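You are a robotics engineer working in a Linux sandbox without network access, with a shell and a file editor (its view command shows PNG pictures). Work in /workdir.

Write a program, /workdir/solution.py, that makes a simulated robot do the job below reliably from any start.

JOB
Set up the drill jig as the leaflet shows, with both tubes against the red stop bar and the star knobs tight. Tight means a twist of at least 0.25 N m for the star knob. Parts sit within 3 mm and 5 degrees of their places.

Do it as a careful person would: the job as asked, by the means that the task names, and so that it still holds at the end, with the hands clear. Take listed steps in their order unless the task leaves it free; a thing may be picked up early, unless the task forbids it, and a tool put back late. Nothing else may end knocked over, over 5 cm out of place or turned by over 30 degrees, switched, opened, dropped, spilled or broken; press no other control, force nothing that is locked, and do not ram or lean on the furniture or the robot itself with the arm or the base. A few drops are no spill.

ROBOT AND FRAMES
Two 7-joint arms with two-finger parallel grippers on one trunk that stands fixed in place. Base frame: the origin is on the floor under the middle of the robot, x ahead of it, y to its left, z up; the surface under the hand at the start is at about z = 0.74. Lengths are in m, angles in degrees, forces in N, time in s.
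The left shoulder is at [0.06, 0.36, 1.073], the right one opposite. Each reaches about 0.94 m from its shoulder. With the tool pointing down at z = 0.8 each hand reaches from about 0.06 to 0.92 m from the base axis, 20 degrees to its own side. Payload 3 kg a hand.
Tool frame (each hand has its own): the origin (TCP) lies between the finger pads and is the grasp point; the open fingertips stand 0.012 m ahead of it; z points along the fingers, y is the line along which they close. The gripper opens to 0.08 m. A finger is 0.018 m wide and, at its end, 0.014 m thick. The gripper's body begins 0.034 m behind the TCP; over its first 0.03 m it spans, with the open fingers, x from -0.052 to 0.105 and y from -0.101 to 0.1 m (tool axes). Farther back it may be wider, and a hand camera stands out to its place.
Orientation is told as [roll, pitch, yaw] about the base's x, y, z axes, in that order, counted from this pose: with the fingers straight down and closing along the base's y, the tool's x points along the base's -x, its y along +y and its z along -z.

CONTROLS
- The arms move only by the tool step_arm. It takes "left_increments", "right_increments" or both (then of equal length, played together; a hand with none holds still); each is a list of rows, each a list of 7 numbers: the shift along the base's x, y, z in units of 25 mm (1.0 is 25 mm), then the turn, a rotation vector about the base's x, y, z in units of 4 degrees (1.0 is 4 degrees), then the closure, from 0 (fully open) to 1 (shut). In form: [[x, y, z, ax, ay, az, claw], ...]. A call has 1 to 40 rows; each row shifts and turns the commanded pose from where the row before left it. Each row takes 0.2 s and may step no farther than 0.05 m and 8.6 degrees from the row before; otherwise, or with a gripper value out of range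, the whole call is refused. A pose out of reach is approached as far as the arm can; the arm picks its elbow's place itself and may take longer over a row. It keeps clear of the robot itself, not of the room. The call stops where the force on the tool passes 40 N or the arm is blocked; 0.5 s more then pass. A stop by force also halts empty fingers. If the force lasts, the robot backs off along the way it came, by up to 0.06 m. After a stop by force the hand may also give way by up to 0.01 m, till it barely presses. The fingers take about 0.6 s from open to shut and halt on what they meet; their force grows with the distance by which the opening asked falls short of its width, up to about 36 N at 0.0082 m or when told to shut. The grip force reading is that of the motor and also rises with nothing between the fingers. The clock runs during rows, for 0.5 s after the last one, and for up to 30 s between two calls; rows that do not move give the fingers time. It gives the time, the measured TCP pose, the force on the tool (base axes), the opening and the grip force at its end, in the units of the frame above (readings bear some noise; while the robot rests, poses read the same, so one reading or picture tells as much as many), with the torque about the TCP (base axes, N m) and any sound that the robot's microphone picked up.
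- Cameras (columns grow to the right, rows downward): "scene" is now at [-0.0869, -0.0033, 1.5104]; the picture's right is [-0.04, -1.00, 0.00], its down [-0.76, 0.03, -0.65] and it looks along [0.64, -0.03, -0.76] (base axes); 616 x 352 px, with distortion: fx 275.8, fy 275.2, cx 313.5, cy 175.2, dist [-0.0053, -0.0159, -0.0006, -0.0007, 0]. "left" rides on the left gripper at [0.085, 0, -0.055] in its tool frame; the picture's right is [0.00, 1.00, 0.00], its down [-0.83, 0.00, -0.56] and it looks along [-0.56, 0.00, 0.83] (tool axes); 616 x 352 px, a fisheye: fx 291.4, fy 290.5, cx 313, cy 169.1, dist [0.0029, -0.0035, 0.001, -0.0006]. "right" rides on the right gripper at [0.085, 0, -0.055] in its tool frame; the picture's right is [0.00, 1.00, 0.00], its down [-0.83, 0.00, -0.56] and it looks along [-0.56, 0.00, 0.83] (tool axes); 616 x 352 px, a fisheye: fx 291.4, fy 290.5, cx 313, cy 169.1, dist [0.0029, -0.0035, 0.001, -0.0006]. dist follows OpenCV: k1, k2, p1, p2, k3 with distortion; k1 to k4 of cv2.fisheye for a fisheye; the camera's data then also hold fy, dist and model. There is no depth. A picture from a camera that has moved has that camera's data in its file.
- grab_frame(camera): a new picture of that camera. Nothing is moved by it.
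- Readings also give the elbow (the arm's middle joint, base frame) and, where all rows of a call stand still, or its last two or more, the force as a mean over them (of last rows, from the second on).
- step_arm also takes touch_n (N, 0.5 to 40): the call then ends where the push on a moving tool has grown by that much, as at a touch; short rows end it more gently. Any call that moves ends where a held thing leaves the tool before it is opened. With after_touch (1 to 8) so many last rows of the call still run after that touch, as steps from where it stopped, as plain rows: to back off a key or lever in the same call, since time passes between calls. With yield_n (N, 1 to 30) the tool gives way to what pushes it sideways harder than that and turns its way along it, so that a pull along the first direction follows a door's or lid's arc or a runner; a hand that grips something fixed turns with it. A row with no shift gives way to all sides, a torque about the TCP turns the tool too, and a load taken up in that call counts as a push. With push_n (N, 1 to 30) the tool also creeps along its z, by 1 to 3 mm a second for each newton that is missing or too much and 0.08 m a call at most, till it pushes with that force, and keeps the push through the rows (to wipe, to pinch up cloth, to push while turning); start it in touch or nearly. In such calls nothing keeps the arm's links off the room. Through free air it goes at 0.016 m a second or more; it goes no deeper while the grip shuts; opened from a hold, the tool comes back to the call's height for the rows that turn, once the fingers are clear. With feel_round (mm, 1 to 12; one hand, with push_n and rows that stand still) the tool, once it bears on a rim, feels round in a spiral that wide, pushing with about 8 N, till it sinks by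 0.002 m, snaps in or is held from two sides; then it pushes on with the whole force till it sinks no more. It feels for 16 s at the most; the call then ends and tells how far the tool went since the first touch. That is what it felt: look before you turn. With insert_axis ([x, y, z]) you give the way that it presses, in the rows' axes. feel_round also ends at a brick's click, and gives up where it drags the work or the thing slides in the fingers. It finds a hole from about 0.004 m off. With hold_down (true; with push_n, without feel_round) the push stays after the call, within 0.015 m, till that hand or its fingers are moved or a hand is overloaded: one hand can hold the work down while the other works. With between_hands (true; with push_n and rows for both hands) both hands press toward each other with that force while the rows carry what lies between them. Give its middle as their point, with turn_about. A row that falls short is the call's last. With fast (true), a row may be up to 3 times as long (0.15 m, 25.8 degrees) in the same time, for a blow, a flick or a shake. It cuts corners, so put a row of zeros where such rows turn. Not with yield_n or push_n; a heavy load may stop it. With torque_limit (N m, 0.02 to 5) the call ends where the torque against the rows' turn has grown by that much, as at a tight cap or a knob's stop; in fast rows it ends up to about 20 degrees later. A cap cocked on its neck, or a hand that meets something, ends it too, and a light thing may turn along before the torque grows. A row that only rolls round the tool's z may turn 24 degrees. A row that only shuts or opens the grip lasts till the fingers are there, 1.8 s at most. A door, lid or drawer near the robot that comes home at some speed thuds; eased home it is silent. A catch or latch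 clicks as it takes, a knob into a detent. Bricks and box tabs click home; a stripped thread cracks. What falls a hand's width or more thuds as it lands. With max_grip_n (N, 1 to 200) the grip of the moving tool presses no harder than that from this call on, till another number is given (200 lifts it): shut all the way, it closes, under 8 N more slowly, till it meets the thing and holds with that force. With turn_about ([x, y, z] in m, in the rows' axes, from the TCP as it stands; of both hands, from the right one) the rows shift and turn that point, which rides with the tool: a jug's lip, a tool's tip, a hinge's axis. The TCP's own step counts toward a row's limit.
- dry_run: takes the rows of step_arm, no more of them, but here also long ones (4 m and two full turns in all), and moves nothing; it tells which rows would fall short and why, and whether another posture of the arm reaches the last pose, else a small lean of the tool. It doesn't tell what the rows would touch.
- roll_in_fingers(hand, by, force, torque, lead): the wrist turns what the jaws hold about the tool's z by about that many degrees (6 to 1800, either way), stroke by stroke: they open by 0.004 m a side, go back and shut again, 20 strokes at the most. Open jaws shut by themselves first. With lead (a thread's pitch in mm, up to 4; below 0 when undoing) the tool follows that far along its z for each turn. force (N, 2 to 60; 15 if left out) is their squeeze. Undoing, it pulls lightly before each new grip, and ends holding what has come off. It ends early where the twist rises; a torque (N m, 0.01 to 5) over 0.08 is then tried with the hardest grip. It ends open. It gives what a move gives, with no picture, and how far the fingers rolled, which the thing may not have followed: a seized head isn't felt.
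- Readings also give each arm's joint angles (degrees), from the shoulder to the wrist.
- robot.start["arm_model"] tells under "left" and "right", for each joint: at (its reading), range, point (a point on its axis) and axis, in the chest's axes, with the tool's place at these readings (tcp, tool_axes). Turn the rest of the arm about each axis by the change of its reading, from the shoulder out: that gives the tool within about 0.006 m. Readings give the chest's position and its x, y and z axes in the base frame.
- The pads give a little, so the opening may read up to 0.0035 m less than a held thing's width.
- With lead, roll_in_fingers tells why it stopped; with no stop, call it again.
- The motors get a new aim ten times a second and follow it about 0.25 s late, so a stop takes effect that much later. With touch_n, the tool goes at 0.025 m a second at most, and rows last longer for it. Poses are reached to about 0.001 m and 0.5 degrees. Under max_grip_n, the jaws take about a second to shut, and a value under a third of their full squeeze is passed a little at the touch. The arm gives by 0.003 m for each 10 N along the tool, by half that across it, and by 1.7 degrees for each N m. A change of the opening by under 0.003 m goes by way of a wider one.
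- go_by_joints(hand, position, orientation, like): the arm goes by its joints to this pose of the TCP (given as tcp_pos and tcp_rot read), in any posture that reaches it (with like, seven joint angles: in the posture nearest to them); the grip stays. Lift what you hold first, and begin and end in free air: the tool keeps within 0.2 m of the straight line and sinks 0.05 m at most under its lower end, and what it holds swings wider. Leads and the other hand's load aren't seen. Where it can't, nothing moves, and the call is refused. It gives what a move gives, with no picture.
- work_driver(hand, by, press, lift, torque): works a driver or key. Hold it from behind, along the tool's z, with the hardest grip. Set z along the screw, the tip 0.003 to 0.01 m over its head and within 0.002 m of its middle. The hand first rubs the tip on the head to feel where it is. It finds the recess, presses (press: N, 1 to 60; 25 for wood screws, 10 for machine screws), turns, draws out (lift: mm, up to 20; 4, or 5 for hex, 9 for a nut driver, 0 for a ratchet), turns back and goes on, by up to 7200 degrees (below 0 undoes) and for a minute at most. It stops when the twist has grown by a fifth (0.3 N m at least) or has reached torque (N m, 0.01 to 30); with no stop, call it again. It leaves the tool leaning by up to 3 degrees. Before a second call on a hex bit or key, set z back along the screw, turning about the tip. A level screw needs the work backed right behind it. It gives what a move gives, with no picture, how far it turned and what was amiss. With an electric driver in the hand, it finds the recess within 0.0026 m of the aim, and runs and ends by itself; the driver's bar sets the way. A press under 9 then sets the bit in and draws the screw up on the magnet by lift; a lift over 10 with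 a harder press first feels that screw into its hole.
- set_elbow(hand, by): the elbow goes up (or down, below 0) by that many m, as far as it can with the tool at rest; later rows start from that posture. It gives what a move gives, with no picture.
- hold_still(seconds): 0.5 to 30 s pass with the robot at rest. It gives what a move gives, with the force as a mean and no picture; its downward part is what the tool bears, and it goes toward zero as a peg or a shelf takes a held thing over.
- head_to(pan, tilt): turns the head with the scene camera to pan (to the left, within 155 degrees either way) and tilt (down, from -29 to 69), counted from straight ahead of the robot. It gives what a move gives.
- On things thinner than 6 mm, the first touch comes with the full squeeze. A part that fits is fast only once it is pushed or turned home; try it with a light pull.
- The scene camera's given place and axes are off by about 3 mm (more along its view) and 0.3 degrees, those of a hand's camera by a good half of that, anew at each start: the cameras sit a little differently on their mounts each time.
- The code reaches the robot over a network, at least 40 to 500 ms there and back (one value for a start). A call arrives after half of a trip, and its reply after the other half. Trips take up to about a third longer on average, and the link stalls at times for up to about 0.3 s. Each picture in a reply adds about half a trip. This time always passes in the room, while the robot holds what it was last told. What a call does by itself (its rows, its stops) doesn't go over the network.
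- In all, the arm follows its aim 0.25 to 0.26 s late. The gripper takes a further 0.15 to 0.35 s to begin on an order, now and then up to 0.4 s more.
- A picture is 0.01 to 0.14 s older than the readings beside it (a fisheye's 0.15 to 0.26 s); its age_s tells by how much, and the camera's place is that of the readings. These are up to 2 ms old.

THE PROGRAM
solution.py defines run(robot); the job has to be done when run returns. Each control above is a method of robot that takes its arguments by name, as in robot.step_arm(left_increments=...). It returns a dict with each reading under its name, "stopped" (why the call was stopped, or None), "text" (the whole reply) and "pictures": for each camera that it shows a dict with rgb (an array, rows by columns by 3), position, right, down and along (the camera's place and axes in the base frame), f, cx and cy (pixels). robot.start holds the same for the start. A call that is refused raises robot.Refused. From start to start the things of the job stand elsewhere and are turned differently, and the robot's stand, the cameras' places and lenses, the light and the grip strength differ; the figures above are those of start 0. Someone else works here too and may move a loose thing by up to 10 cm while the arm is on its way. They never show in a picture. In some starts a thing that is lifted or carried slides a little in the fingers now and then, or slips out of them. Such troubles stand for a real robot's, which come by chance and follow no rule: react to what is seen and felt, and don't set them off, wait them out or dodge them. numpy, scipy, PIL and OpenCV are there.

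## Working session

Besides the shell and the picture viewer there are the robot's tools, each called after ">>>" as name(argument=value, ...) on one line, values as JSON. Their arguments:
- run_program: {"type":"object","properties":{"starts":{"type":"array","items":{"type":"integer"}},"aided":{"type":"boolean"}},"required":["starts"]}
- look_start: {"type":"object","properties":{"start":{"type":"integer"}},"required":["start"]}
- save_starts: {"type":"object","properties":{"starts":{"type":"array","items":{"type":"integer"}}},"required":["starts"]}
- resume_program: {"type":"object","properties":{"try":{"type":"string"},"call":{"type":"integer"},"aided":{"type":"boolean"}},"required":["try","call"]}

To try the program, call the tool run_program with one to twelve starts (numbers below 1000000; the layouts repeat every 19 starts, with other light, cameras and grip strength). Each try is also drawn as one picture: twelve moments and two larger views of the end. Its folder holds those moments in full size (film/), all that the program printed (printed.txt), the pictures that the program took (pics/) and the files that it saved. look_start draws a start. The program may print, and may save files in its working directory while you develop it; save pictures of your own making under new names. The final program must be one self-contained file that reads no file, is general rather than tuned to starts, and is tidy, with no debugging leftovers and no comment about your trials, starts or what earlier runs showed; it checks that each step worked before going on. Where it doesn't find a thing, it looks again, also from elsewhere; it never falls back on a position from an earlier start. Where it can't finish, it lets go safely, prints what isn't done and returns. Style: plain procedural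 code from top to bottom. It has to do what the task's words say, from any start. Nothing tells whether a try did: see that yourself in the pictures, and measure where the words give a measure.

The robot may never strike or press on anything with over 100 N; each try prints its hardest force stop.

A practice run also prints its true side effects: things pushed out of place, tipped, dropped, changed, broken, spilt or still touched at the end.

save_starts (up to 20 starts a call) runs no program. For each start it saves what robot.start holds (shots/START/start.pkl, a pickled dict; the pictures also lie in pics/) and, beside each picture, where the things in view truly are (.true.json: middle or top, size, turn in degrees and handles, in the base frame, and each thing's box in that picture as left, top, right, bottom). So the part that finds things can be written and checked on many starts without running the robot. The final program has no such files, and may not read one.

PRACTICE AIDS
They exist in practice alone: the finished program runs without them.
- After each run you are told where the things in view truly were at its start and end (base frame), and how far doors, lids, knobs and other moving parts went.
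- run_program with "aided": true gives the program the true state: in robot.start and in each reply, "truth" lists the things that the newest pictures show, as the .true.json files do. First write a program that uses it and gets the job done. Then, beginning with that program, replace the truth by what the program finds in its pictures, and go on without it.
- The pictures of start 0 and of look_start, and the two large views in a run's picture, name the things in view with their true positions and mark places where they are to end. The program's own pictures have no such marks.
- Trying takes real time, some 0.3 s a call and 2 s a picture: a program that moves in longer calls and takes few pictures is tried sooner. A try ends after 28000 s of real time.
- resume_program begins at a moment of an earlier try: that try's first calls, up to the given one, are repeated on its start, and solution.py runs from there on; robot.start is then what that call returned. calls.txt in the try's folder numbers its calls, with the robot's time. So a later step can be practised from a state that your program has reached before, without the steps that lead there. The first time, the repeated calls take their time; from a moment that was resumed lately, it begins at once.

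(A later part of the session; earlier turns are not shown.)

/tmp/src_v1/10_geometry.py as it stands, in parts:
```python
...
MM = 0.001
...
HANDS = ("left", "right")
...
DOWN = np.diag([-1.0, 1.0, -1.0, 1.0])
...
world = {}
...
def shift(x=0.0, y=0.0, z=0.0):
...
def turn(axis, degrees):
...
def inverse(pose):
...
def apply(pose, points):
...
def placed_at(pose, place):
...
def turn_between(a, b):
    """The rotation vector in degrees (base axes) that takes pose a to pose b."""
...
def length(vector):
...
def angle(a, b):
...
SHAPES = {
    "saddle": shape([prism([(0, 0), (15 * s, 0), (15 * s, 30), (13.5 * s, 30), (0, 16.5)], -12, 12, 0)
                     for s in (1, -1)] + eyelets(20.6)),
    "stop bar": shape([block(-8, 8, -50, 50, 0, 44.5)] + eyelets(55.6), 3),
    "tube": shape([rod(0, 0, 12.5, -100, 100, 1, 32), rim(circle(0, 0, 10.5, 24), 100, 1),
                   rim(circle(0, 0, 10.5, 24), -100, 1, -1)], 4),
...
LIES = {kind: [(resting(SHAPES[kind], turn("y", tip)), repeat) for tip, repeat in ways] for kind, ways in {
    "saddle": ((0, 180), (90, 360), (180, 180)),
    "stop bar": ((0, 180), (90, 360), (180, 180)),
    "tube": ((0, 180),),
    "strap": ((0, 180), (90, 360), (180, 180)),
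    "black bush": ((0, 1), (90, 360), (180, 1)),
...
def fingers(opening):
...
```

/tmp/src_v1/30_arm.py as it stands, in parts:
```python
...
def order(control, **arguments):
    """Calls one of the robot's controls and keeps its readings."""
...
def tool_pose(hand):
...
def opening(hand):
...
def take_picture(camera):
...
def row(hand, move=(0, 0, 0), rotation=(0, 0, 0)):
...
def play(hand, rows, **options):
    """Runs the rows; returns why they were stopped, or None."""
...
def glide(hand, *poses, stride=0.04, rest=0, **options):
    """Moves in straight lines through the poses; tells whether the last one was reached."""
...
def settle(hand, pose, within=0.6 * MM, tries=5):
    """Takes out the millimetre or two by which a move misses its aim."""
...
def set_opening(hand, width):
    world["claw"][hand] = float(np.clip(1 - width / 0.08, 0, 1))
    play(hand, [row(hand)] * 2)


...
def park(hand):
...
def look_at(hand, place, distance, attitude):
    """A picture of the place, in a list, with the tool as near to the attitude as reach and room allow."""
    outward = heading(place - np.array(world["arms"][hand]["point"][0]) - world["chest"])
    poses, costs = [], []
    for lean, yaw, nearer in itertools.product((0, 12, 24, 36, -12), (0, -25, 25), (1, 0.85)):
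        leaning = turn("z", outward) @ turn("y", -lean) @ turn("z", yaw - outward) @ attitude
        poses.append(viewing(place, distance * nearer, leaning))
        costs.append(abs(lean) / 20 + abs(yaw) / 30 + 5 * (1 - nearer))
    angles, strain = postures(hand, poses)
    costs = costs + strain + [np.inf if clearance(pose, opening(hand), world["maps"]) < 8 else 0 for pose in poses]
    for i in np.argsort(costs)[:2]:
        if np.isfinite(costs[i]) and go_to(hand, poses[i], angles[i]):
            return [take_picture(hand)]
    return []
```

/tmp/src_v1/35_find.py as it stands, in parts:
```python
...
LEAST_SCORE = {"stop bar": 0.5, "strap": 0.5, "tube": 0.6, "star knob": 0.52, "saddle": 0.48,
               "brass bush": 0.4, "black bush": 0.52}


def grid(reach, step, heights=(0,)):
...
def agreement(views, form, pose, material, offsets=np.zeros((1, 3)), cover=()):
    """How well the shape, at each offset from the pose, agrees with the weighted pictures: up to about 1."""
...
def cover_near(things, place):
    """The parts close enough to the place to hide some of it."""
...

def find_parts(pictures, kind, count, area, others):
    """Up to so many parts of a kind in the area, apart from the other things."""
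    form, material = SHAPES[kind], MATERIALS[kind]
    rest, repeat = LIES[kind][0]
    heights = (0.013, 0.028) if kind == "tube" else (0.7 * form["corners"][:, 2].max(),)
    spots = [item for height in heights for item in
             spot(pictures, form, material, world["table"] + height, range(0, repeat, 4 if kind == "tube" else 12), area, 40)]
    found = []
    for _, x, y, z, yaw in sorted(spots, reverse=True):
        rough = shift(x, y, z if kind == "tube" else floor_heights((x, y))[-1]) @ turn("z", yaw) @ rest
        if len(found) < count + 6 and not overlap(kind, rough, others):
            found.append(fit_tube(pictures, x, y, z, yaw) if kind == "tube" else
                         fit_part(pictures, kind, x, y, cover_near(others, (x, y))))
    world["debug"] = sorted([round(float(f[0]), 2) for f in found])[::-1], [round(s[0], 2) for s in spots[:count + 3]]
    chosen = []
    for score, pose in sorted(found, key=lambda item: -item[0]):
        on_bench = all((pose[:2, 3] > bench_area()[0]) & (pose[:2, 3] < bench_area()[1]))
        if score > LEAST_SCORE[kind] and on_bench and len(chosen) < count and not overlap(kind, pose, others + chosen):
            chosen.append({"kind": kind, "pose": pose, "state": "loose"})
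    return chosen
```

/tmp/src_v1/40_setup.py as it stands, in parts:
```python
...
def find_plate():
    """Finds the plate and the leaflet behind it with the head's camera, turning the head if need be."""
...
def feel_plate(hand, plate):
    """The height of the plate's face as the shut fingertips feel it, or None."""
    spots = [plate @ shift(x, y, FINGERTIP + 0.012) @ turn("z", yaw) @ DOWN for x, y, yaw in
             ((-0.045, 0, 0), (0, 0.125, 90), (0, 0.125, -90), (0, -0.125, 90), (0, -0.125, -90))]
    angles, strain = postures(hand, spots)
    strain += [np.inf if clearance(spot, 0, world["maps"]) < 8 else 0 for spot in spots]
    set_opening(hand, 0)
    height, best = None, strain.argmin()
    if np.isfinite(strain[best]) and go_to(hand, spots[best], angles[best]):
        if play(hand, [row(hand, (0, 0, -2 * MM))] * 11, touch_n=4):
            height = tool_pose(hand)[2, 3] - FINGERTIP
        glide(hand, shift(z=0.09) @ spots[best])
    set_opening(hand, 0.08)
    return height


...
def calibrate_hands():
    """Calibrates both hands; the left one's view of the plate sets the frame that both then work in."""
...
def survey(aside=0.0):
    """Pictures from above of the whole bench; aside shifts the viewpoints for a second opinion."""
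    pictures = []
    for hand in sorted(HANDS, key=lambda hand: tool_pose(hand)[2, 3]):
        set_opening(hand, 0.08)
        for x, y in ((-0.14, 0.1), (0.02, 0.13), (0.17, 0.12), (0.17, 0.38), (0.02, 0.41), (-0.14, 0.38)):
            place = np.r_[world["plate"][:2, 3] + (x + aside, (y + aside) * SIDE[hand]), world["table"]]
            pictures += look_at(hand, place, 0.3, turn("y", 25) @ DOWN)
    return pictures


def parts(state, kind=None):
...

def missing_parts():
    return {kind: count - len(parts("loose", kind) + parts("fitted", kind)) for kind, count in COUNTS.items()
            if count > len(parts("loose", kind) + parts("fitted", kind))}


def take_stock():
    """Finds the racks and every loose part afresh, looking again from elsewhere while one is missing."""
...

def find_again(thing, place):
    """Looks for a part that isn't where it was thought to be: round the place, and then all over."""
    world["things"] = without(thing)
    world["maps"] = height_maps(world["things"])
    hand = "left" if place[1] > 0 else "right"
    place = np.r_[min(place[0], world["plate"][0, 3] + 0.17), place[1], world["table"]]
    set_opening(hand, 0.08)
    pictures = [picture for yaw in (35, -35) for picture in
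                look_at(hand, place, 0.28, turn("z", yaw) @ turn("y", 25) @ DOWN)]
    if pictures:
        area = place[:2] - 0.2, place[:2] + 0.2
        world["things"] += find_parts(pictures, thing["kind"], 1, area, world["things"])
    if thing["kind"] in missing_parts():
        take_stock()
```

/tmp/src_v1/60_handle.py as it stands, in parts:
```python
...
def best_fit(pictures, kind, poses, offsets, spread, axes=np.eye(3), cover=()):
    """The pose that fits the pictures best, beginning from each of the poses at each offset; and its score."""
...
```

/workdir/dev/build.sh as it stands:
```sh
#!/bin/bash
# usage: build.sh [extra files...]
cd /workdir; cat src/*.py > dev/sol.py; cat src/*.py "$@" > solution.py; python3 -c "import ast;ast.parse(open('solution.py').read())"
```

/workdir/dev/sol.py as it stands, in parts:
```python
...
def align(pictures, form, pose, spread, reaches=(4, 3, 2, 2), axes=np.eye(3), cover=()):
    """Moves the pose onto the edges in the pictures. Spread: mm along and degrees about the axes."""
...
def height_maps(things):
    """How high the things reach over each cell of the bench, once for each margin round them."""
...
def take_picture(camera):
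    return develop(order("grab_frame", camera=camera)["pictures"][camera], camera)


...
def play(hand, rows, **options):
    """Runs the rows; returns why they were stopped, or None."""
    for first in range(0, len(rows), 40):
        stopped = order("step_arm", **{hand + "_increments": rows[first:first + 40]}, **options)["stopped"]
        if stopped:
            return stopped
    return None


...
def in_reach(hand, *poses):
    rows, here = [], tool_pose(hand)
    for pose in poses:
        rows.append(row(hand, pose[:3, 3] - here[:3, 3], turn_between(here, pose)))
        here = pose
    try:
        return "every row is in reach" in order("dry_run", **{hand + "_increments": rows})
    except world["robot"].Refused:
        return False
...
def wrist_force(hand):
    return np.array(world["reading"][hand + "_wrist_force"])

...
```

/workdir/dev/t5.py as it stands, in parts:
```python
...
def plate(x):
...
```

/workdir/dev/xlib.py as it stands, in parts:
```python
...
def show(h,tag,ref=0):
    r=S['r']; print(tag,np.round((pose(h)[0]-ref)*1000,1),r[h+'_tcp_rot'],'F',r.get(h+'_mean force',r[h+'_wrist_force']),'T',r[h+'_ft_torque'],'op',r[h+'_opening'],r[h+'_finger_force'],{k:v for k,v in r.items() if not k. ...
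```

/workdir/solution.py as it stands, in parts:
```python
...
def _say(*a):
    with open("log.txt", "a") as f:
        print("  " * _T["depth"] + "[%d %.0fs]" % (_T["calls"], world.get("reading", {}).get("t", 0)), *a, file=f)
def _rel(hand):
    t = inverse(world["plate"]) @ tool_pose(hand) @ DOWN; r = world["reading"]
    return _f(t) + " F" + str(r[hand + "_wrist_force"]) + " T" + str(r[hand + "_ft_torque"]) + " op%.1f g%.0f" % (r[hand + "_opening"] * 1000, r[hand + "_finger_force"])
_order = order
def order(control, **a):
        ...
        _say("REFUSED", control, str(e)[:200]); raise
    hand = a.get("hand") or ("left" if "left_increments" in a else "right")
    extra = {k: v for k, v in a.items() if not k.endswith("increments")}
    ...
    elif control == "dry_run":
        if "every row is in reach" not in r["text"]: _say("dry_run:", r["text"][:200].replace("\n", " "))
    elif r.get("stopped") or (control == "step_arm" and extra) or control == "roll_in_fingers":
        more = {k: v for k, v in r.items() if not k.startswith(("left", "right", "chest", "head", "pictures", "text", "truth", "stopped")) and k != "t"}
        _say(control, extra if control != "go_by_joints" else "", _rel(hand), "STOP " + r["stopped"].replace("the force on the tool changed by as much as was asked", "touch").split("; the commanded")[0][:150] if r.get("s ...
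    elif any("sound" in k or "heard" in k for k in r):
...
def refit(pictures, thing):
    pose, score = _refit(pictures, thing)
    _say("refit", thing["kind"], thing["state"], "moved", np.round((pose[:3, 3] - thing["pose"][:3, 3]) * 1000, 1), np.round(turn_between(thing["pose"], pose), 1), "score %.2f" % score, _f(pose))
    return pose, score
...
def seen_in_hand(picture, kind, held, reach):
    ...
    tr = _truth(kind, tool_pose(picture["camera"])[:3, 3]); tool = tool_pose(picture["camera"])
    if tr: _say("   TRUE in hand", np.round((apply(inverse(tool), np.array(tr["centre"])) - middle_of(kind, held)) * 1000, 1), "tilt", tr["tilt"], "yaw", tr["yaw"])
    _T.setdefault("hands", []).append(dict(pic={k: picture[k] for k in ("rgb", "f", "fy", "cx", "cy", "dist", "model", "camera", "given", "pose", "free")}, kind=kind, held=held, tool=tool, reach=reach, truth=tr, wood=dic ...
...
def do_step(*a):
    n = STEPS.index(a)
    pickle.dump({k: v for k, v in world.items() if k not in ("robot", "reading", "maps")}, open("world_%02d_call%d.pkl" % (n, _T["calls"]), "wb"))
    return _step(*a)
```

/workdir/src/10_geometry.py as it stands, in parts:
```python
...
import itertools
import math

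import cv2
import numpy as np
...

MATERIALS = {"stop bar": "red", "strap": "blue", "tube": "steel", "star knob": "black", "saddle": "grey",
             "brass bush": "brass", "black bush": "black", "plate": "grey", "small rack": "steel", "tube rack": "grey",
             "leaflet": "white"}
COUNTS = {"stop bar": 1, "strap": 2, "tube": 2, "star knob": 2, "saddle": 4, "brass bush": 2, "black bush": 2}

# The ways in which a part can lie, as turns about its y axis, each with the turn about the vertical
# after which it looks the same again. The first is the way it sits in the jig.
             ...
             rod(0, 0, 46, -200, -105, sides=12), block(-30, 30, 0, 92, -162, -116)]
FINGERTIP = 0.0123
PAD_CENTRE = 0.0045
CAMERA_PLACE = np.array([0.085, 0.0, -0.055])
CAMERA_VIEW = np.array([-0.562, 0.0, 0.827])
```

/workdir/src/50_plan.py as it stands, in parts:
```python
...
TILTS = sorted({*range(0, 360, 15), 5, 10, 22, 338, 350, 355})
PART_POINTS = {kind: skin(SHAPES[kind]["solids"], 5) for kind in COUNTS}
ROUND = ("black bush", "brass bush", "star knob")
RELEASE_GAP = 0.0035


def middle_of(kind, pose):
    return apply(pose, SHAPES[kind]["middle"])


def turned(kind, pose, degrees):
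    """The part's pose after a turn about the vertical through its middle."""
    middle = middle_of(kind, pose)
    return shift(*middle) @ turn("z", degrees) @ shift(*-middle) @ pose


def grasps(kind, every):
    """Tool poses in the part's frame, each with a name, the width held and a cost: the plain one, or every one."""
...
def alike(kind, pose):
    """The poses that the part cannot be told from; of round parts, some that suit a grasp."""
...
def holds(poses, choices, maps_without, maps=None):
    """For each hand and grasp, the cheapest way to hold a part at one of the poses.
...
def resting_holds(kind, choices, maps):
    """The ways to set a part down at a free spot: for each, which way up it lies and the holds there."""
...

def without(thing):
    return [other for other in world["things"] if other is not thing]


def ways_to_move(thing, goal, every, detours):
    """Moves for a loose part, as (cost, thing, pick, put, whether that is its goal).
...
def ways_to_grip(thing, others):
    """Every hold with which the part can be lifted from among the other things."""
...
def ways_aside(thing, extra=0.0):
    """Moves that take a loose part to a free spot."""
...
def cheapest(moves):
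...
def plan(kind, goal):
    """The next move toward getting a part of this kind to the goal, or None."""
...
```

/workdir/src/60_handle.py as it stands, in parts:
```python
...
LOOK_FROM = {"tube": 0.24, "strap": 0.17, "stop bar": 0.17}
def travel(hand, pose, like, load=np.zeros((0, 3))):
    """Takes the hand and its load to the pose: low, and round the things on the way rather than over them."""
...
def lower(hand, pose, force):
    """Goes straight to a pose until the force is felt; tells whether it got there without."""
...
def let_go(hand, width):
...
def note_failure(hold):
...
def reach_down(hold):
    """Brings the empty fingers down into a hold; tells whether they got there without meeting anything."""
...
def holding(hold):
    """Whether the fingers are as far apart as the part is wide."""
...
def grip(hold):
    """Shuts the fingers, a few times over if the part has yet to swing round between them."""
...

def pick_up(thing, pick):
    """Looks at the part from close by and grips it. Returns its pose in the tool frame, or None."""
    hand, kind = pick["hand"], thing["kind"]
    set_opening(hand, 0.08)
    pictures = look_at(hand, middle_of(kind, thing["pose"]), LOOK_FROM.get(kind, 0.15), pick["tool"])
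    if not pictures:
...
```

```bash
cd /workdir; python3 - <<'EOF'
s=open('src/60_handle.py').read()
a=s.index('def pick_up(')
s=s[:a]+'''def gripping(hand):
    """Whether there is anything at all between the shut fingers."""
    return world["claw"][hand] == 1 and opening(hand) > 3 * MM


def pick_up(thing, pick):
    """Looks at the part from close by and grips it. Returns its pose in the tool frame, or None."""
    hand, kind = pick["hand"], thing["kind"]
    pictures = look_at(hand, middle_of(kind, thing["pose"]), LOOK_FROM.get(kind, 0.15), pick["tool"])
    if not pictures:
        note_failure(pick)
        return None
    pose, score = refit(pictures, thing)
    if score > LEAST_SCORE[kind]:
        change, thing["pose"] = pose @ inverse(thing["pose"]), pose
        pick.update(tool=change @ pick["tool"], part=change @ pick["part"])
        if not reach_down(pick):
            return None
        miss = apply(inverse(tool_pose(hand)), pick["tool"][:3, 3])
        if grip(pick):
            return shift(miss[0], 0, miss[2]) @ inverse(pick["grasp"])
        let_go(hand, pick["opening"])
        note_failure(pick)
    world["misses"].append((kind, middle_of(kind, thing["pose"])))
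    return None


def carry(kind, held, put, pose):
    """Takes the held part to a tool pose over the place where it is to go; tells whether it got there."""
    if travel(put["hand"], pose, put["angles"], apply(held, PART_POINTS[kind])):
        return True
    if gripping(put["hand"]):
        note_failure(put)
    return False


def spare_places(kind, pick):
    """Where a part can be got rid of as it is held: at free spots, or else where it came from."""
    choice = [(pick["name"], pick["grasp"], pick["width"], 0)]
    puts = [dict(put, cost=put["cost"] + 2 * lie) for lie, stop in resting_holds(kind, choice, world["maps"])
            for put in stop.values() if put["hand"] == pick["hand"]]
    return sorted(puts, key=lambda put: put["cost"])[:1] + [pick]


def set_down(kind, held, puts):
    """Stands the held part on the bench at the first of the places that can be reached, and returns that."""
    for put in puts:
        if carry(kind, held, put, shift(z=0.025) @ put["tool"]) or not gripping(put["hand"]):
            break
    if gripping(put["hand"]):
        here = tool_pose(put["hand"])
        lower(put["hand"], placed_at(here, (*here[:2, 3], put["tool"][2, 3] - 0.008)), 4)
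    return put


# ---------------------------------------------------------------------------- putting in place

# How far a part sinks from where it meets its pins, stud or hole.
ENTRY = {"saddle": 0.011, "stop bar": 0.011, "tube": 0.009, "strap": 0.0273, "black bush": 0.0115,
         "brass bush": 0.0115, "star knob": 0.0113}
THREAD_PITCH = 1.25


def come_down(hand, tool, height, depth, force):
    """Lines the tool up at a height over the pose and lowers it till it touches; returns how high it then is."""
    above = shift(z=height) @ tool
    glide(hand, above, stride=0.01, rest=2)
    settle(hand, above)
    lower(hand, shift(z=-depth) @ tool, force)
    return tool_pose(hand)[2, 3] - tool[2, 3]


def press_home(put, tool, entry):
    """Lowers the held part into its seat, where the tool has that pose; tells whether it got there."""
    hand = put["hand"]
    for feel in ({}, {"feel_round": 4}):
        if come_down(hand, tool, entry + 3 * MM, 3 * MM, 6) > 1.5 * MM and holding(put):
            play(hand, [row(hand)] * 8, push_n=15, insert_axis=[0, 0, -1], **feel)
        if not holding(put) or tool_pose(hand)[2, 3] - tool[2, 3] < 3 * MM:
            return holding(put)
    return False


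def tighten(hand):
    """Turns the knob between the fingers down its stud; tells whether it ended tight."""
    for _ in range(6):
        reply = order("roll_in_fingers", hand=hand, by=1800, lead=THREAD_PITCH, torque=0.45, force=20)
        world["claw"][hand] = 1 - opening(hand) / 0.08
        if reply["stopped"]:
            twist = re.search(r"at about ([\\d.]+) N m", reply["stopped"])
            return float(twist[1]) > 0.3 if twist else "rose to the torque" in reply["stopped"]
    return False


def put_in_place(kind, held, put):
    """Takes the held part to its seat; tells whether it was felt to go home."""
    hand, tool = put["hand"], put["part"] @ inverse(held)
    if not (carry(kind, held, put, shift(z=ENTRY[kind] + 0.02) @ tool) and holding(put)):
        return False
    if kind == "star knob":
        come_down(hand, tool, ENTRY[kind] + 4 * MM, -3 * MM, 4)
        return holding(put) and tighten(hand)
    if kind == "tube":
        short_of_bar = shift(*world["plate"][:3, 1] * -5 * MM) @ tool
        return come_down(hand, short_of_bar, 0.012, 3 * MM, 3) < 6 * MM and holding(put)
    return press_home(put, tool, ENTRY[kind])


def move_part(thing, pick, put, to_goal):
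    """Moves a loose part as planned; tells whether it was then seen where it was put."""
    hand, kind = pick["hand"], thing["kind"]
    held = pick_up(thing, pick)
    if held is None:
        return False
    world["maps"] = height_maps(without(thing))
    home = to_goal and put_in_place(kind, held, put)
    if not home and gripping(hand):
        put = set_down(kind, held, [put] * (not to_goal) + spare_places(kind, pick))
    lost = not home and not gripping(hand)
    thing.update(pose=tool_pose(hand) @ held if lost else put["part"], leaning=False)
    let_go(hand, min(0.08, max(opening(hand), pick["width"]) + 2 * RELEASE_GAP))
    world["maps"] = height_maps(world["things"])
    if lost:
        return False
    set_opening(hand, 0.08)
    pose, score = refit([take_picture(hand)], thing)
    if score < (SEATED_SCORE if home else LEAST_SCORE)[kind] or home and not in_seat(kind, pose, put["part"]):
        return False
    thing["pose"] = put["part"] if home else pose
    return True


# ---------------------------------------------------------------------------- finishing a seated part

def best_hold(poses, choices, maps_without, maps=None):
    return min(holds(poses, choices, maps_without, maps).values(), key=lambda hold: hold["cost"], default=None)


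def push_to_bar(tube):
    """Pushes a tube's free end with the shut fingertips; tells whether the stop bar was felt to hold it."""
    start, stroke = 0.127, 0.024
    choices = [((roll, yaw), turn("y", roll) @ shift(0, -start, 0.004) @ turn("z", yaw) @ DOWN, 0, abs(roll) / 30)
               for roll in (0, -15, 15, -30, 30) for yaw in (90, -90)]
    hold = best_hold([tube["pose"]], choices, world["maps"])
    if hold is None or not reach_down(dict(hold, opening=0)):
        return False
    hand, toward = hold["hand"], tube["pose"][:3, 1]
    touched = play(hand, [row(hand, toward * 0.8 * MM)] * round(stroke / (0.8 * MM)), touch_n=7)
    end = apply(inverse(tube["pose"]), tool_pose(hand)[:3, 3])[1] + FINGER_HALF_WIDTH
    glide(hand, hold["tool"], shift(z=0.06) @ hold["tool"], stride=0.02)
    return bool(touched) and abs(end + SHAPES["tube"]["corners"][:, 1].max()) < 3.5 * MM


def try_tightness(knob):
    """Takes hold of a knob on its stud afresh and turns it; tells whether it is tight."""
    hold = best_hold(alike("star knob", knob["pose"]), grasps("star knob", False), height_maps(without(knob)), world["maps"])
    if hold is None or not reach_down(hold):
        return False
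    tight = grip(hold) and tighten(hold["hand"])
    let_go(hold["hand"], hold["opening"])
    return tight


def square_strap(strap):
    """Looks at a strap and, while it lies askew on the tubes, grips it in the middle to turn it back."""
    for _ in range(3):
        hold = best_hold(alike("strap", strap["pose"]), grasps("strap", True)[:len(TILTS)],
                         height_maps(without(strap)), world["maps"])
        pictures = look_at(hold["hand"], middle_of("strap", strap["pose"]), LOOK_FROM["strap"], hold["tool"]) if hold else []
        if not pictures or length(turn_between(strap["pose"], refit(pictures, strap)[0])) < 1.5:
            return
        if reach_down(hold):
            grip(hold)
            let_go(hold["hand"], hold["opening"])


'''
open('src/60_handle.py','w').write(s)

s=open('src/10_geometry.py').read()
s=s.replace("import math\n","import math\nimport re\n").replace("FINGERTIP = 0.0123\n","FINGERTIP = 0.0123\nFINGER_HALF_WIDTH = 0.009\n")
s=s.replace('''MATERIALS = {''','''def middle_of(kind, pose):
    return apply(pose, SHAPES[kind]["middle"])


def turned(kind, pose, degrees):
    """A part's pose after a turn about the vertical through its middle."""
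    middle = middle_of(kind, pose)
    return shift(*middle) @ turn("z", degrees) @ shift(*-middle) @ pose


MATERIALS = {''',1)
s=s.replace('''# The ways in which a part can lie''','''ROUND = ("black bush", "brass bush", "star knob")

# The ways in which a part can lie''').replace('''"black bush": 2}

ROUND''','''"black bush": 2}
ROUND''')
open('src/10_geometry.py','w').write(s)

s=open('src/50_plan.py').read()
a=s.index('def middle_of('); b=s.index('def grasps(')
s=s[:a]+s[b:]
s=s.replace('ROUND = ("black bush", "brass bush", "star knob")\n','')
a=s.index('def without('); b=s.index('def ways_to_move(')
s=s[:a]+s[b:]
open('src/50_plan.py','w').write(s)

s=open('src/30_arm.py').read()
s=s.replace('''    for lean, yaw, nearer in itertools.product((0, 12, 24, 36, -12), (0, -25, 25), (1, 0.85)):''','''    set_opening(hand, 0.08)
    for lean, yaw, nearer in itertools.product((0, 12, 24, 36, -12), (0, -25, 25, -60, 60, -110, 110, 180), (1, 0.85)):''')
s=s.replace('''    world["claw"][hand] = float(np.clip(1 - width / 0.08, 0, 1))
    play(hand, [row(hand)] * 2)''','''    world["claw"][hand] = float(np.clip(1 - width / 0.08, 0, 1))
    if abs(opening(hand) - width) > MM:
        play(hand, [row(hand)] * 2)''')
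s=s.replace('''costs.append(abs(lean) / 20 + abs(yaw) / 30 + 5 * (1 - nearer))''','''costs.append(abs(lean) / 20 + math.sqrt(abs(yaw) / 30) + 5 * (1 - nearer))''')
s=s.replace('''np.argsort(costs)[:2]''','''np.argsort(costs)[:3]''')
open('src/30_arm.py','w').write(s)

s=open('src/35_find.py').read()
s=s.replace('''    world["debug"] = sorted([round(float(f[0]), 2) for f in found])[::-1], [round(s[0], 2) for s in spots[:count + 3]]
''','')
s=s.replace('''    for score, pose in sorted(found, key=lambda item: -item[0]):
        on_bench''','''    for score, pose in sorted(found, key=lambda item: doubt(kind, item[1]) - item[0]):
        on_bench''')
s=s.replace('''def find_parts(''','''def doubt(kind, pose):
    """What speaks against a part's being there: the times that it was not found there from close by."""
    return 0.2 * sum(what == kind and length(place - middle_of(kind, pose)) < 0.012 for what, place in world["misses"])


def find_parts(''')
s=s.replace('''               "brass bush": 0.4, "black bush": 0.52}
''','''               "brass bush": 0.4, "black bush": 0.52}
SEATED_SCORE = dict(LEAST_SCORE, **{"saddle": 0.35, "star knob": 0.35, "tube": 0.45, "black bush": 0.42})
''')
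s+='''def best_fit(pictures, kind, poses, offsets, spread, cover):
    """The pose that fits close pictures best, beginning from each of the poses at each offset; and its score."""
    form, views = SHAPES[kind], (pictures, np.ones(len(pictures)))
    material = MATERIALS[kind] if MATERIALS[kind] in ("red", "blue", "brass") else "not wood"
    scores = np.array([agreement(views, form, pose, material, offsets, cover) for pose in poses])
    i, j = np.unravel_index(scores.argmax(), scores.shape)
    pose = align(pictures, form, shift(*offsets[j]) @ poses[i], spread, cover=cover)
    return pose, agreement(views, form, pose, material, cover=cover)[0]


def refit(pictures, thing):
    """A part's pose fitted afresh to close pictures, and its score. From a single one, its height is kept."""
    kind, pose = thing["kind"], thing["pose"]
    yaws = (0, -5, 5, -10, 10)
    if kind in ROUND and abs(pose[2, 2]) > 0.9:
        yaws = range(0, LIES[kind][0][1], 10)
    spread = (3, 3, 3 * (len(pictures) > 1), 0, 0, 5 * (len(yaws) > 1))
    return best_fit(pictures, kind, [turned(kind, pose, yaw) for yaw in yaws], grid(4, 1), spread,
                    cover_near(without(thing), pose[:3, 3]))


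def in_seat(kind, pose, seat):
    """Whether a part sits in its seat. A tube may yet be short of the bar, and a knob high on its stud."""
    x, y, z = np.abs(apply(inverse(seat), pose[:3, 3])) / (1, 6 if kind == "tube" else 1, 5 if kind == "star knob" else 1)
    axis = 2 if kind in ROUND else 1
    askew_by = angle(pose[:3, axis], seat[:3, axis])
    upright = kind == "tube" or pose[2, 2] > 0.99
    return max(math.hypot(x, y), z) < 2.5 * MM and min(askew_by, 180 - askew_by) < 5 and upright


'''
open('src/35_find.py','w').write(s)

s=open('src/40_setup.py').read()
s=s.replace('''FINGERTIP + 0.012)''','''FINGERTIP + 0.01)''').replace('''[row(hand, (0, 0, -2 * MM))] * 11''','''[row(hand, (0, 0, -0.8 * MM))] * 24''')
s=s.replace('''        set_opening(hand, 0.08)
        for x, y in''','''        for x, y in''')
s=s.replace('''def missing_parts():''','''def without(thing):
    return [other for other in world["things"] if other is not thing]


def missing_parts():''')
a=s.index('def find_again(')
s=s[:a]+'''def find_again(thing, seat):
    """Looks for a part that isn't where it was thought to be: in its seat, round about, and then all over."""
    kind, place = thing["kind"], middle_of(thing["kind"], thing["pose"])
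    hand = "left" if place[1] > 0 else "right"
    place = np.r_[min(place[0], world["plate"][0, 3] + 0.17), place[1], world["table"] + 0.02]
    pictures = [picture for yaw in (45, -45, 0) for picture in
                look_at(hand, place, 0.26, turn("z", yaw) @ turn("y", 15 if yaw else 35) @ DOWN)]
    world["things"] = without(thing)
    if pictures and length(place[:2] - seat[:2, 3]) < 0.1:
        pose, score = refit(pictures, {"kind": kind, "pose": seat})
        if score > SEATED_SCORE[kind] and in_seat(kind, pose, seat):
            world["things"].append({"kind": kind, "pose": pose, "state": "loose"})
            return
    if pictures:
        found = find_parts(pictures, kind, 1, (place[:2] - 0.2, place[:2] + 0.2), world["things"])
        world["things"] += [part for part in found if doubt(kind, part["pose"]) < 0.3]
    world["maps"] = height_maps(world["things"])
    if kind in missing_parts():
        take_stock()


'''
open('src/40_setup.py','w').write(s)
EOF
cat > src/70_job.py <<'EOF'
# ---------------------------------------------------------------------------- the job

# The leaflet's steps: the part, and its seat on the plate (x, y, z in mm, and its turn).
STEPS = ([("saddle", x, y, 0, 90) for x in (34, -34) for y in (80, -80)] + [("stop bar", 0, 108.5, 0, 90)]
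         + [("tube", x, 1, 34.2, 0) for x in (34, -34)] + [("strap", 0, y, 42.7, 90) for y in (42, -42)]
         + [(kind, x, y, 47.2, 0) for kind, y in (("black bush", 42), ("brass bush", -42)) for x in (34, -34)]
         + [("star knob", 0, y, 58.7, 0) for y in (42, -42)])


def seat_of(step):
    _, x, y, z, yaw = step
    return world["plate"] @ shift(x * MM, y * MM, z * MM) @ turn("z", yaw)


def get_ready(robot):
    """Finds the plate, calibrates the hands' cameras on it and finds the parts; tells whether that worked."""
    cameras = HANDS + ("scene",)
    world.update(robot=robot, reading=robot.start, arms=robot.start["arm_model"],
                 chest=np.array(robot.start["chest position"]), claw={hand: 0.0 for hand in HANDS},
                 bias={camera: np.eye(4) for camera in cameras}, mount={camera: np.eye(4) for camera in cameras},
                 wood={}, table=0.74, plate=shift(1, 0, 0.756), things=[], failures=[], misses=[])
    world["maps"] = height_maps([])
    for hand in HANDS:
        park(hand)
    if not find_plate():
        return False
    world["maps"] = height_maps(world["things"])
    if not calibrate_hands():
        return False
    take_stock()
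    return True


def fetch_out_early():
    """Moves to a free spot each part that the jig would hem in by the time that it is needed."""
    for thing in parts("loose"):
        kind = thing["kind"]
        last = max(number for number, step in enumerate(STEPS) if step[0] == kind)
        jig = parts("fixed") + [{"kind": step[0], "pose": seat_of(step)} for step in STEPS[:last]]
        if any(thing is other for other in world["things"]) and not ways_to_grip(thing, jig):
            move = cheapest(ways_aside(thing))
            if move and not move_part(*move[1:]):
                find_again(thing, seat_of(STEPS[last]))


def do_step(step):
    """Gets a part into its seat, looking and planning afresh after each mishap; tells whether it is there."""
    kind, seat = step[0], seat_of(step)
    mishaps = 0
    for _ in range(16):
        for thing in parts("loose", kind):
            if in_seat(kind, thing["pose"], seat):
                thing["pose"] = seat
                world["maps"] = height_maps(world["things"])
                if kind == "tube" and not push_to_bar(thing) or kind == "star knob" and not try_tightness(thing):
                    find_again(thing, seat)
                    break
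                thing["state"] = "fitted"
                return True
        else:
            for strap in parts("fitted", "strap"):
                if kind in ROUND and abs(strap["pose"][1, 3] - seat[1, 3]) < 0.02:
                    square_strap(strap)
            move = plan(kind, seat)
            if move and move_part(*move[1:]):
                continue
            if move:
                find_again(move[1], seat)
        mishaps += 1 if move else 3
        if mishaps > 8:
            break
        if mishaps % 3 == 0 or not move:
            take_stock()
    return False


def run(robot):
    if not get_ready(robot):
        print("Nothing is done: the jig's plate was not found.")
        return
    fetch_out_early()
    left_to_do = list(STEPS)
    while left_to_do and do_step(left_to_do[0]):
        left_to_do.pop(0)
    for hand in HANDS:
        park(hand)
    for kind, x, y, _, _ in left_to_do:
        print(f"Not done: the {kind} at ({x}, {y}) mm on the plate.")
EOF
```

```text
(no output)
```

```bash
cd /workdir; python3 - <<'EOF'
s=open('src/70_job.py').read()
a=s.index('def do_step('); b=s.index('def run(')
s=s[:a]+'''def secure(thing, seat):
    """Finishes a part that sits in its seat; tells whether it is then done."""
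    thing["pose"] = seat
    world["maps"] = height_maps(world["things"])
    if thing["kind"] == "tube":
        return push_to_bar(thing)
    return thing["kind"] != "star knob" or try_tightness(thing)


def seated(kind, seat):
    return next((thing for thing in parts("loose", kind) if in_seat(kind, thing["pose"], seat)), None)


def do_step(step):
    """Gets a part into its seat, looking and planning afresh after each mishap; tells whether it is there."""
    kind, seat = step[0], seat_of(step)
    mishaps = 0
    for _ in range(16):
        thing = seated(kind, seat)
        if thing and secure(thing, seat):
            thing["state"] = "fitted"
            return True
        if not thing:
            for strap in parts("fitted", "strap"):
                if length(strap["pose"][:2, 3] - seat[:2, 3]) < 0.05:
                    square_strap(strap)
            move = plan(kind, seat)
            if move and move_part(*move[1:]):
                continue
            thing = move[1] if move else None
        mishaps += 1 if thing else 3
        if mishaps > 8:
            break
        if thing:
            find_again(thing, seat)
        if not thing or mishaps % 3 == 0 and not seated(kind, seat):
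            take_stock()
    return False


'''+s[b:]
open('src/70_job.py','w').write(s)
s=open('src/60_handle.py').read()
s=s.replace('''        short_of_bar = shift(*world["plate"][:3, 1] * -5 * MM) @ tool
        return come_down(hand, short_of_bar, 0.012, 3 * MM, 3) < 6 * MM and holding(put)
''','''        toward = world["plate"][:3, 1] * MM
        if come_down(hand, shift(*-5 * toward) @ tool, 0.012, 3 * MM, 3) > 6 * MM:
            return False
        play(hand, [row(hand, toward)] * 12, touch_n=5)
        return holding(put)
''')
open('src/60_handle.py','w').write(s)
EOF
cat > dev/trace.py <<'EOF'


# ======================================================================== development trace
import pickle, time, warnings, traceback
warnings.simplefilter('ignore')
_T = {"calls": 0, "pics": 0, "depth": 0, "n": 0, "truth": {}}
def _f(v):
    if isinstance(v, np.ndarray) and v.shape == (4, 4):
        return "P" + str(np.round(v[:3, 3] * 1000, 1).tolist()) + str(np.round(Rotation.from_matrix(v[:3, :3]).as_euler("xyz", degrees=True)).astype(int).tolist())
    if isinstance(v, np.ndarray): return str(np.round(v, 4).tolist()) if v.size < 10 else "arr"
    if isinstance(v, (float, np.floating)): return "%.3g" % v
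    if isinstance(v, dict):
        if "rgb" in v: return "pic"
        if "kind" in v: return v["kind"] + ":" + v.get("state", "") + _f(v["pose"])
        if "hand" in v: return "{%s c%.1f w%.0f/%.0f %s}" % (v["hand"], v["cost"], v["width"] * 1000, v["opening"] * 1000, _f(v["tool"] @ DOWN))
        return "dict"
    if isinstance(v, (list, tuple)): return "(" + ", ".join(_f(x) for x in v[:6]) + ")"
    return str(v)
def _say(*a):
    with open("log.txt", "a") as f:
        print(" " * _T["depth"] + "[%d %.0fs]" % (_T["calls"], world.get("reading", {}).get("t", 0)), *a, file=f)
def _rel(hand):
    t = inverse(world["plate"]) @ tool_pose(hand) @ DOWN; r = world["reading"]
    return hand[0].upper() + _f(t) + " F" + str(r[hand + "_wrist_force"]) + " op%.1f g%.0f" % (r[hand + "_opening"] * 1000, r[hand + "_finger_force"])
_order = order
def order(control, **a):
    _T["calls"] += 1
    try:
        r = _order(control, **a)
    except world["robot"].Refused as e:
        _say("REFUSED", control, str(e)[:200]); raise
    hand = a.get("hand") or ("left" if "left_increments" in a else "right")
    extra = {k: v for k, v in a.items() if not k.endswith("increments") and k != "insert_axis"}
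    if control == "grab_frame":
        _T["pics"] += 1
    elif control == "dry_run":
        if "every row is in reach" not in r: _say("dry_run:", str(r)[:120].replace("\n", " "))
    elif r.get("stopped") or (control == "step_arm" and extra) or control == "roll_in_fingers":
        more = {k: v for k, v in r.items() if not k.startswith(("left", "right", "chest", "head", "pictures", "text", "truth", "stopped", "stops so")) and k != "t"}
        _say(control, extra if control == "step_arm" else "", _rel(hand), "STOP " + r["stopped"].replace("the force on the tool changed by as much as was asked", "touch").split("; the commanded")[0][:150] if r.get("stopped") else "", more or "")
    elif any("sound" in k or "heard" in k for k in r):
        _say("SOUND", {k: v for k, v in r.items() if "sound" in k or "heard" in k})
    return r
def _trace(name, show_args=True, quiet=False):
    inner = globals()[name]
    def outer(*a, **k):
        t = time.process_time()
        if not quiet: _say(name, _f(a) if show_args else "")
        _T["depth"] += 1
        try: r = inner(*a, **k)
        finally: _T["depth"] -= 1
        _say(name, _f(a) if quiet and show_args else "", "->", _f(r), "cpu%.0f" % (time.process_time() - t) if time.process_time() - t > 3 else "")
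        return r
    globals()[name] = outer
for _n in "find_again take_stock do_step move_part fetch_out_early".split():
    if _n in globals(): _trace(_n, _n in ("do_step", "find_again"))
for _n in "find_plate calibrate feel_plate plan pick_up carry put_in_place set_down push_to_bar try_tightness hunt rake".split():
    if _n in globals(): _trace(_n, False, True)
def _slim(p): return {k: p[k] for k in ("rgb", "f", "fy", "cx", "cy", "dist", "model", "camera", "given", "pose", "free")}
def _state(): return {k: v for k, v in world.items() if k not in ("robot", "reading", "maps")}
def _keep(name, **data):
    _T["n"] += 1
    pickle.dump(dict(data, world=_state(), truth=world["reading"].get("truth")), open("%s_%03d.pkl" % (name, _T["calls"]), "wb"))
_refit = refit
def refit(pictures, thing):
    pose, score = _refit(pictures, thing)
    _say("refit", thing["kind"], len(pictures), "moved", np.round((pose[:3, 3] - thing["pose"][:3, 3]) * 1000, 1), np.round(turn_between(thing["pose"], pose), 1), "score %.2f" % score, _f(pose))
    _keep("refit", pics=[_slim(p) for p in pictures], thing=thing, pose=pose, score=score)
    return pose, score
_find_parts = find_parts
def find_parts(pictures, kind, count, area, others):
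    found = _find_parts(pictures, kind, count, area, others)
    if len(pictures) < 6:
        _keep("find", pics=[_slim(p) for p in pictures], kind=kind, area=area, found=found)
        _say("find_parts", _f(found))
    elif kind == next(iter(missing_parts()), None) and _T.get("kept") != _T["calls"]:
        _T["kept"] = _T["calls"]; _keep("survey", pics=[_slim(p) for p in pictures])
    return found
_carry = carry
def carry(kind, held, put, pose):
    def look():
        if "truth" not in world["reading"] or not gripping(put["hand"]): return
        picture = take_picture(put["hand"]); tool = tool_pose(put["hand"]); tr = _truth(kind, tool[:3, 3])
        if tr: _say("TRUE in hand", kind, np.round((apply(inverse(tool), np.array(tr["centre"])) - middle_of(kind, held)) * 1000, 1), "tilt", tr["tilt"], "yaw", tr["yaw"], "op%.1f" % (opening(put["hand"]) * 1000))
        _keep("hand", pics=[_slim(picture)], kind=kind, held=held, tool=tool, opening=opening(put["hand"]))
    look(); r = _carry(kind, held, put, pose); look()
    return r
def _truth(kind, near):
    things = [t for t in world["reading"].get("truth") or [] if kind.split()[-1] in t["name"].split()[-1]]
    return min(things, key=lambda t: length(np.array(t["centre"]) - near)) if things else None
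_stock = take_stock
def take_stock(*a):
    _stock(*a)
    for th in parts("loose"): _say("   ", _f(th))
    _say("missing", missing_parts())
_step = do_step
def do_step(step):
    pickle.dump(_state(), open("world_%02d_call%d.pkl" % (STEPS.index(step), _T["calls"]), "wb"))
    return _step(step)
_run = run
def run(robot):
    try: _run(robot)
    except Exception: _say(traceback.format_exc()); raise
    _say("END")
EOF
dev/build.sh dev/trace.py; python3 -m pyflakes dev/sol.py 2>/dev/null | head; cd dev; python3 t17.py 7
```

```text
7: (2s)
```

>>> run_program(starts=[38,50], aided=true)

```text
start 38: the program ran to its end; ended at 1550 s after 662 calls; force stops 1, the hardest at 40 N; side effects: none; picture: runs/017_start38/film.png
truly, at the start (base frame, m): tube saddle middle [0.458, 0.071, 0.755], turned -22.0 degrees; tube saddle middle [0.72, 0.203, 0.755], turned -38.0 degrees; tube saddle middle [0.515, 0.266, 0.755], turned -85.0 degrees; tube saddle middle [0.63, 0.27, 0.755], turned -63.0 degrees; stop bar middle [0.462, 0.179, 0.762], turned -91.0 degrees; undrilled tube middle [0.64, -0.3, 0.77], turned -90.0 degrees; undrilled tube middle [0.749, -0.341, 0.752], turned 80.0 degrees; clamp strap middle [0.43, 0.283, 0.748], turned 174.0 degrees; drill bush middle [0.436, -0.353, 0.751], turned -125.0 degrees; drill bush middle [0.726, -0.069, 0.749], turned -92.0 degrees; clamp strap middle [0.735, 0.409, 0.748], turned -31.0 degrees; drill bush middle [0.748, -0.095, 0.751], turned 76.0 degrees; drill bush middle [0.42, -0.128, 0.751], turned -4.0 degrees; star knob middle [0.438, -0.248, 0.758], turned 121.0 degrees; star knob middle [0.552, -0.441, 0.758], turned -125.0 degrees
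truly, at the end (base frame, m): tube saddle middle [0.654, 0.08, 0.771], turned -90.0 degrees; tube saddle middle [0.654, -0.08, 0.771], turned 90.0 degrees; tube saddle middle [0.586, -0.08, 0.771], turned -90.0 degrees; tube saddle middle [0.586, 0.08, 0.771], turned 90.0 degrees; stop bar middle [0.62, 0.109, 0.778], turned -90.0 degrees; undrilled tube middle [0.654, 0.001, 0.79], turned -90.0 degrees; undrilled tube middle [0.586, 0.001, 0.79], turned 90.0 degrees; clamp strap middle [0.62, 0.042, 0.806], turned -91.0 degrees; drill bush middle [0.653, 0.041, 0.815], turned -66.0 degrees; drill bush middle [0.586, 0.042, 0.815], turned 52.0 degrees; clamp strap middle [0.62, -0.042, 0.806], turned 90.0 degrees; drill bush middle [0.654, -0.042, 0.815], turned -104.0 degrees; drill bush middle [0.586, -0.042, 0.815], turned -92.0 degrees; star knob middle [0.62, -0.042, 0.833], turned -49.0 degrees; star knob middle [0.62, 0.042, 0.833], turned 56.0 degrees

start 50: the program ran to its end; ended at 1749 s after 920 calls; force stops 0; side effects: none; picture: runs/017_start50/film.png
truly, at the start (base frame, m): tube saddle middle [0.513, 0.313, 0.755], turned -144.0 degrees; tube saddle middle [0.596, 0.332, 0.755], turned 87.0 degrees; tube saddle middle [0.376, -0.042, 0.755], turned -80.0 degrees; tube saddle middle [0.381, 0.214, 0.755], turned 5.0 degrees; stop bar middle [0.669, 0.19, 0.762], turned 89.0 degrees; undrilled tube middle [0.59, -0.3, 0.77], turned -90.0 degrees; undrilled tube middle [0.65, -0.3, 0.77], turned -90.0 degrees; clamp strap middle [0.702, 0.054, 0.748], turned -158.0 degrees; drill bush middle [0.515, -0.486, 0.751], turned -172.0 degrees; drill bush middle [0.438, -0.407, 0.749], turned -176.0 degrees; clamp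 strap middle [0.777, 0.32, 0.748], turned -9.0 degrees; drill bush middle [0.419, 0.002, 0.751], turned -76.0 degrees; drill bush middle [0.47, -0.159, 0.751], turned -108.0 degrees; star knob middle [0.449, -0.25, 0.763], turned -90.0 degrees; star knob middle [0.574, -0.496, 0.758], turned -105.0 degrees; leaflet middle [0.871, -0.083, 0.873], turned -87.0 degrees
truly, at the end (base frame, m): tube saddle middle [0.604, -0.08, 0.771], turned -90.0 degrees; tube saddle middle [0.536, 0.08, 0.771], turned -90.0 degrees; tube saddle middle [0.536, -0.08, 0.771], turned -90.0 degrees; tube saddle middle [0.604, 0.08, 0.771], turned 90.0 degrees; stop bar middle [0.57, 0.11, 0.779], turned 90.0 degrees; undrilled tube middle [0.536, 0.002, 0.791], turned -90.0 degrees; undrilled tube middle [0.604, 0.002, 0.791], turned -90.0 degrees; clamp strap middle [0.702, 0.054, 0.748], turned -158.0 degrees; drill bush middle [0.515, -0.486, 0.751], turned -172.0 degrees; drill bush middle [0.438, -0.407, 0.749], turned -176.0 degrees; clamp strap middle [0.57, 0.042, 0.807], turned 90.0 degrees; drill bush middle [0.419, 0.002, 0.751], turned -76.0 degrees; drill bush middle [0.47, -0.159, 0.751], turned -108.0 degrees; star knob middle [0.449, -0.25, 0.763], turned -90.0 degrees; star knob middle [0.574, -0.496, 0.758], turned -105.0 degrees
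Not done: the strap at (0, -42) mm on the plate.
Not done: the black bush at (34, 42) mm on the plate.
Not done: the black bush at (-34, 42) mm on the plate.
Not done: the brass bush at (34, -42) mm on the plate.
Not done: the brass bush at (-34, -42) mm on the plate.
Not done: the star knob at (0, 42) mm on the plate.
Not done: the star knob at (0, -42) mm on the plate.
```

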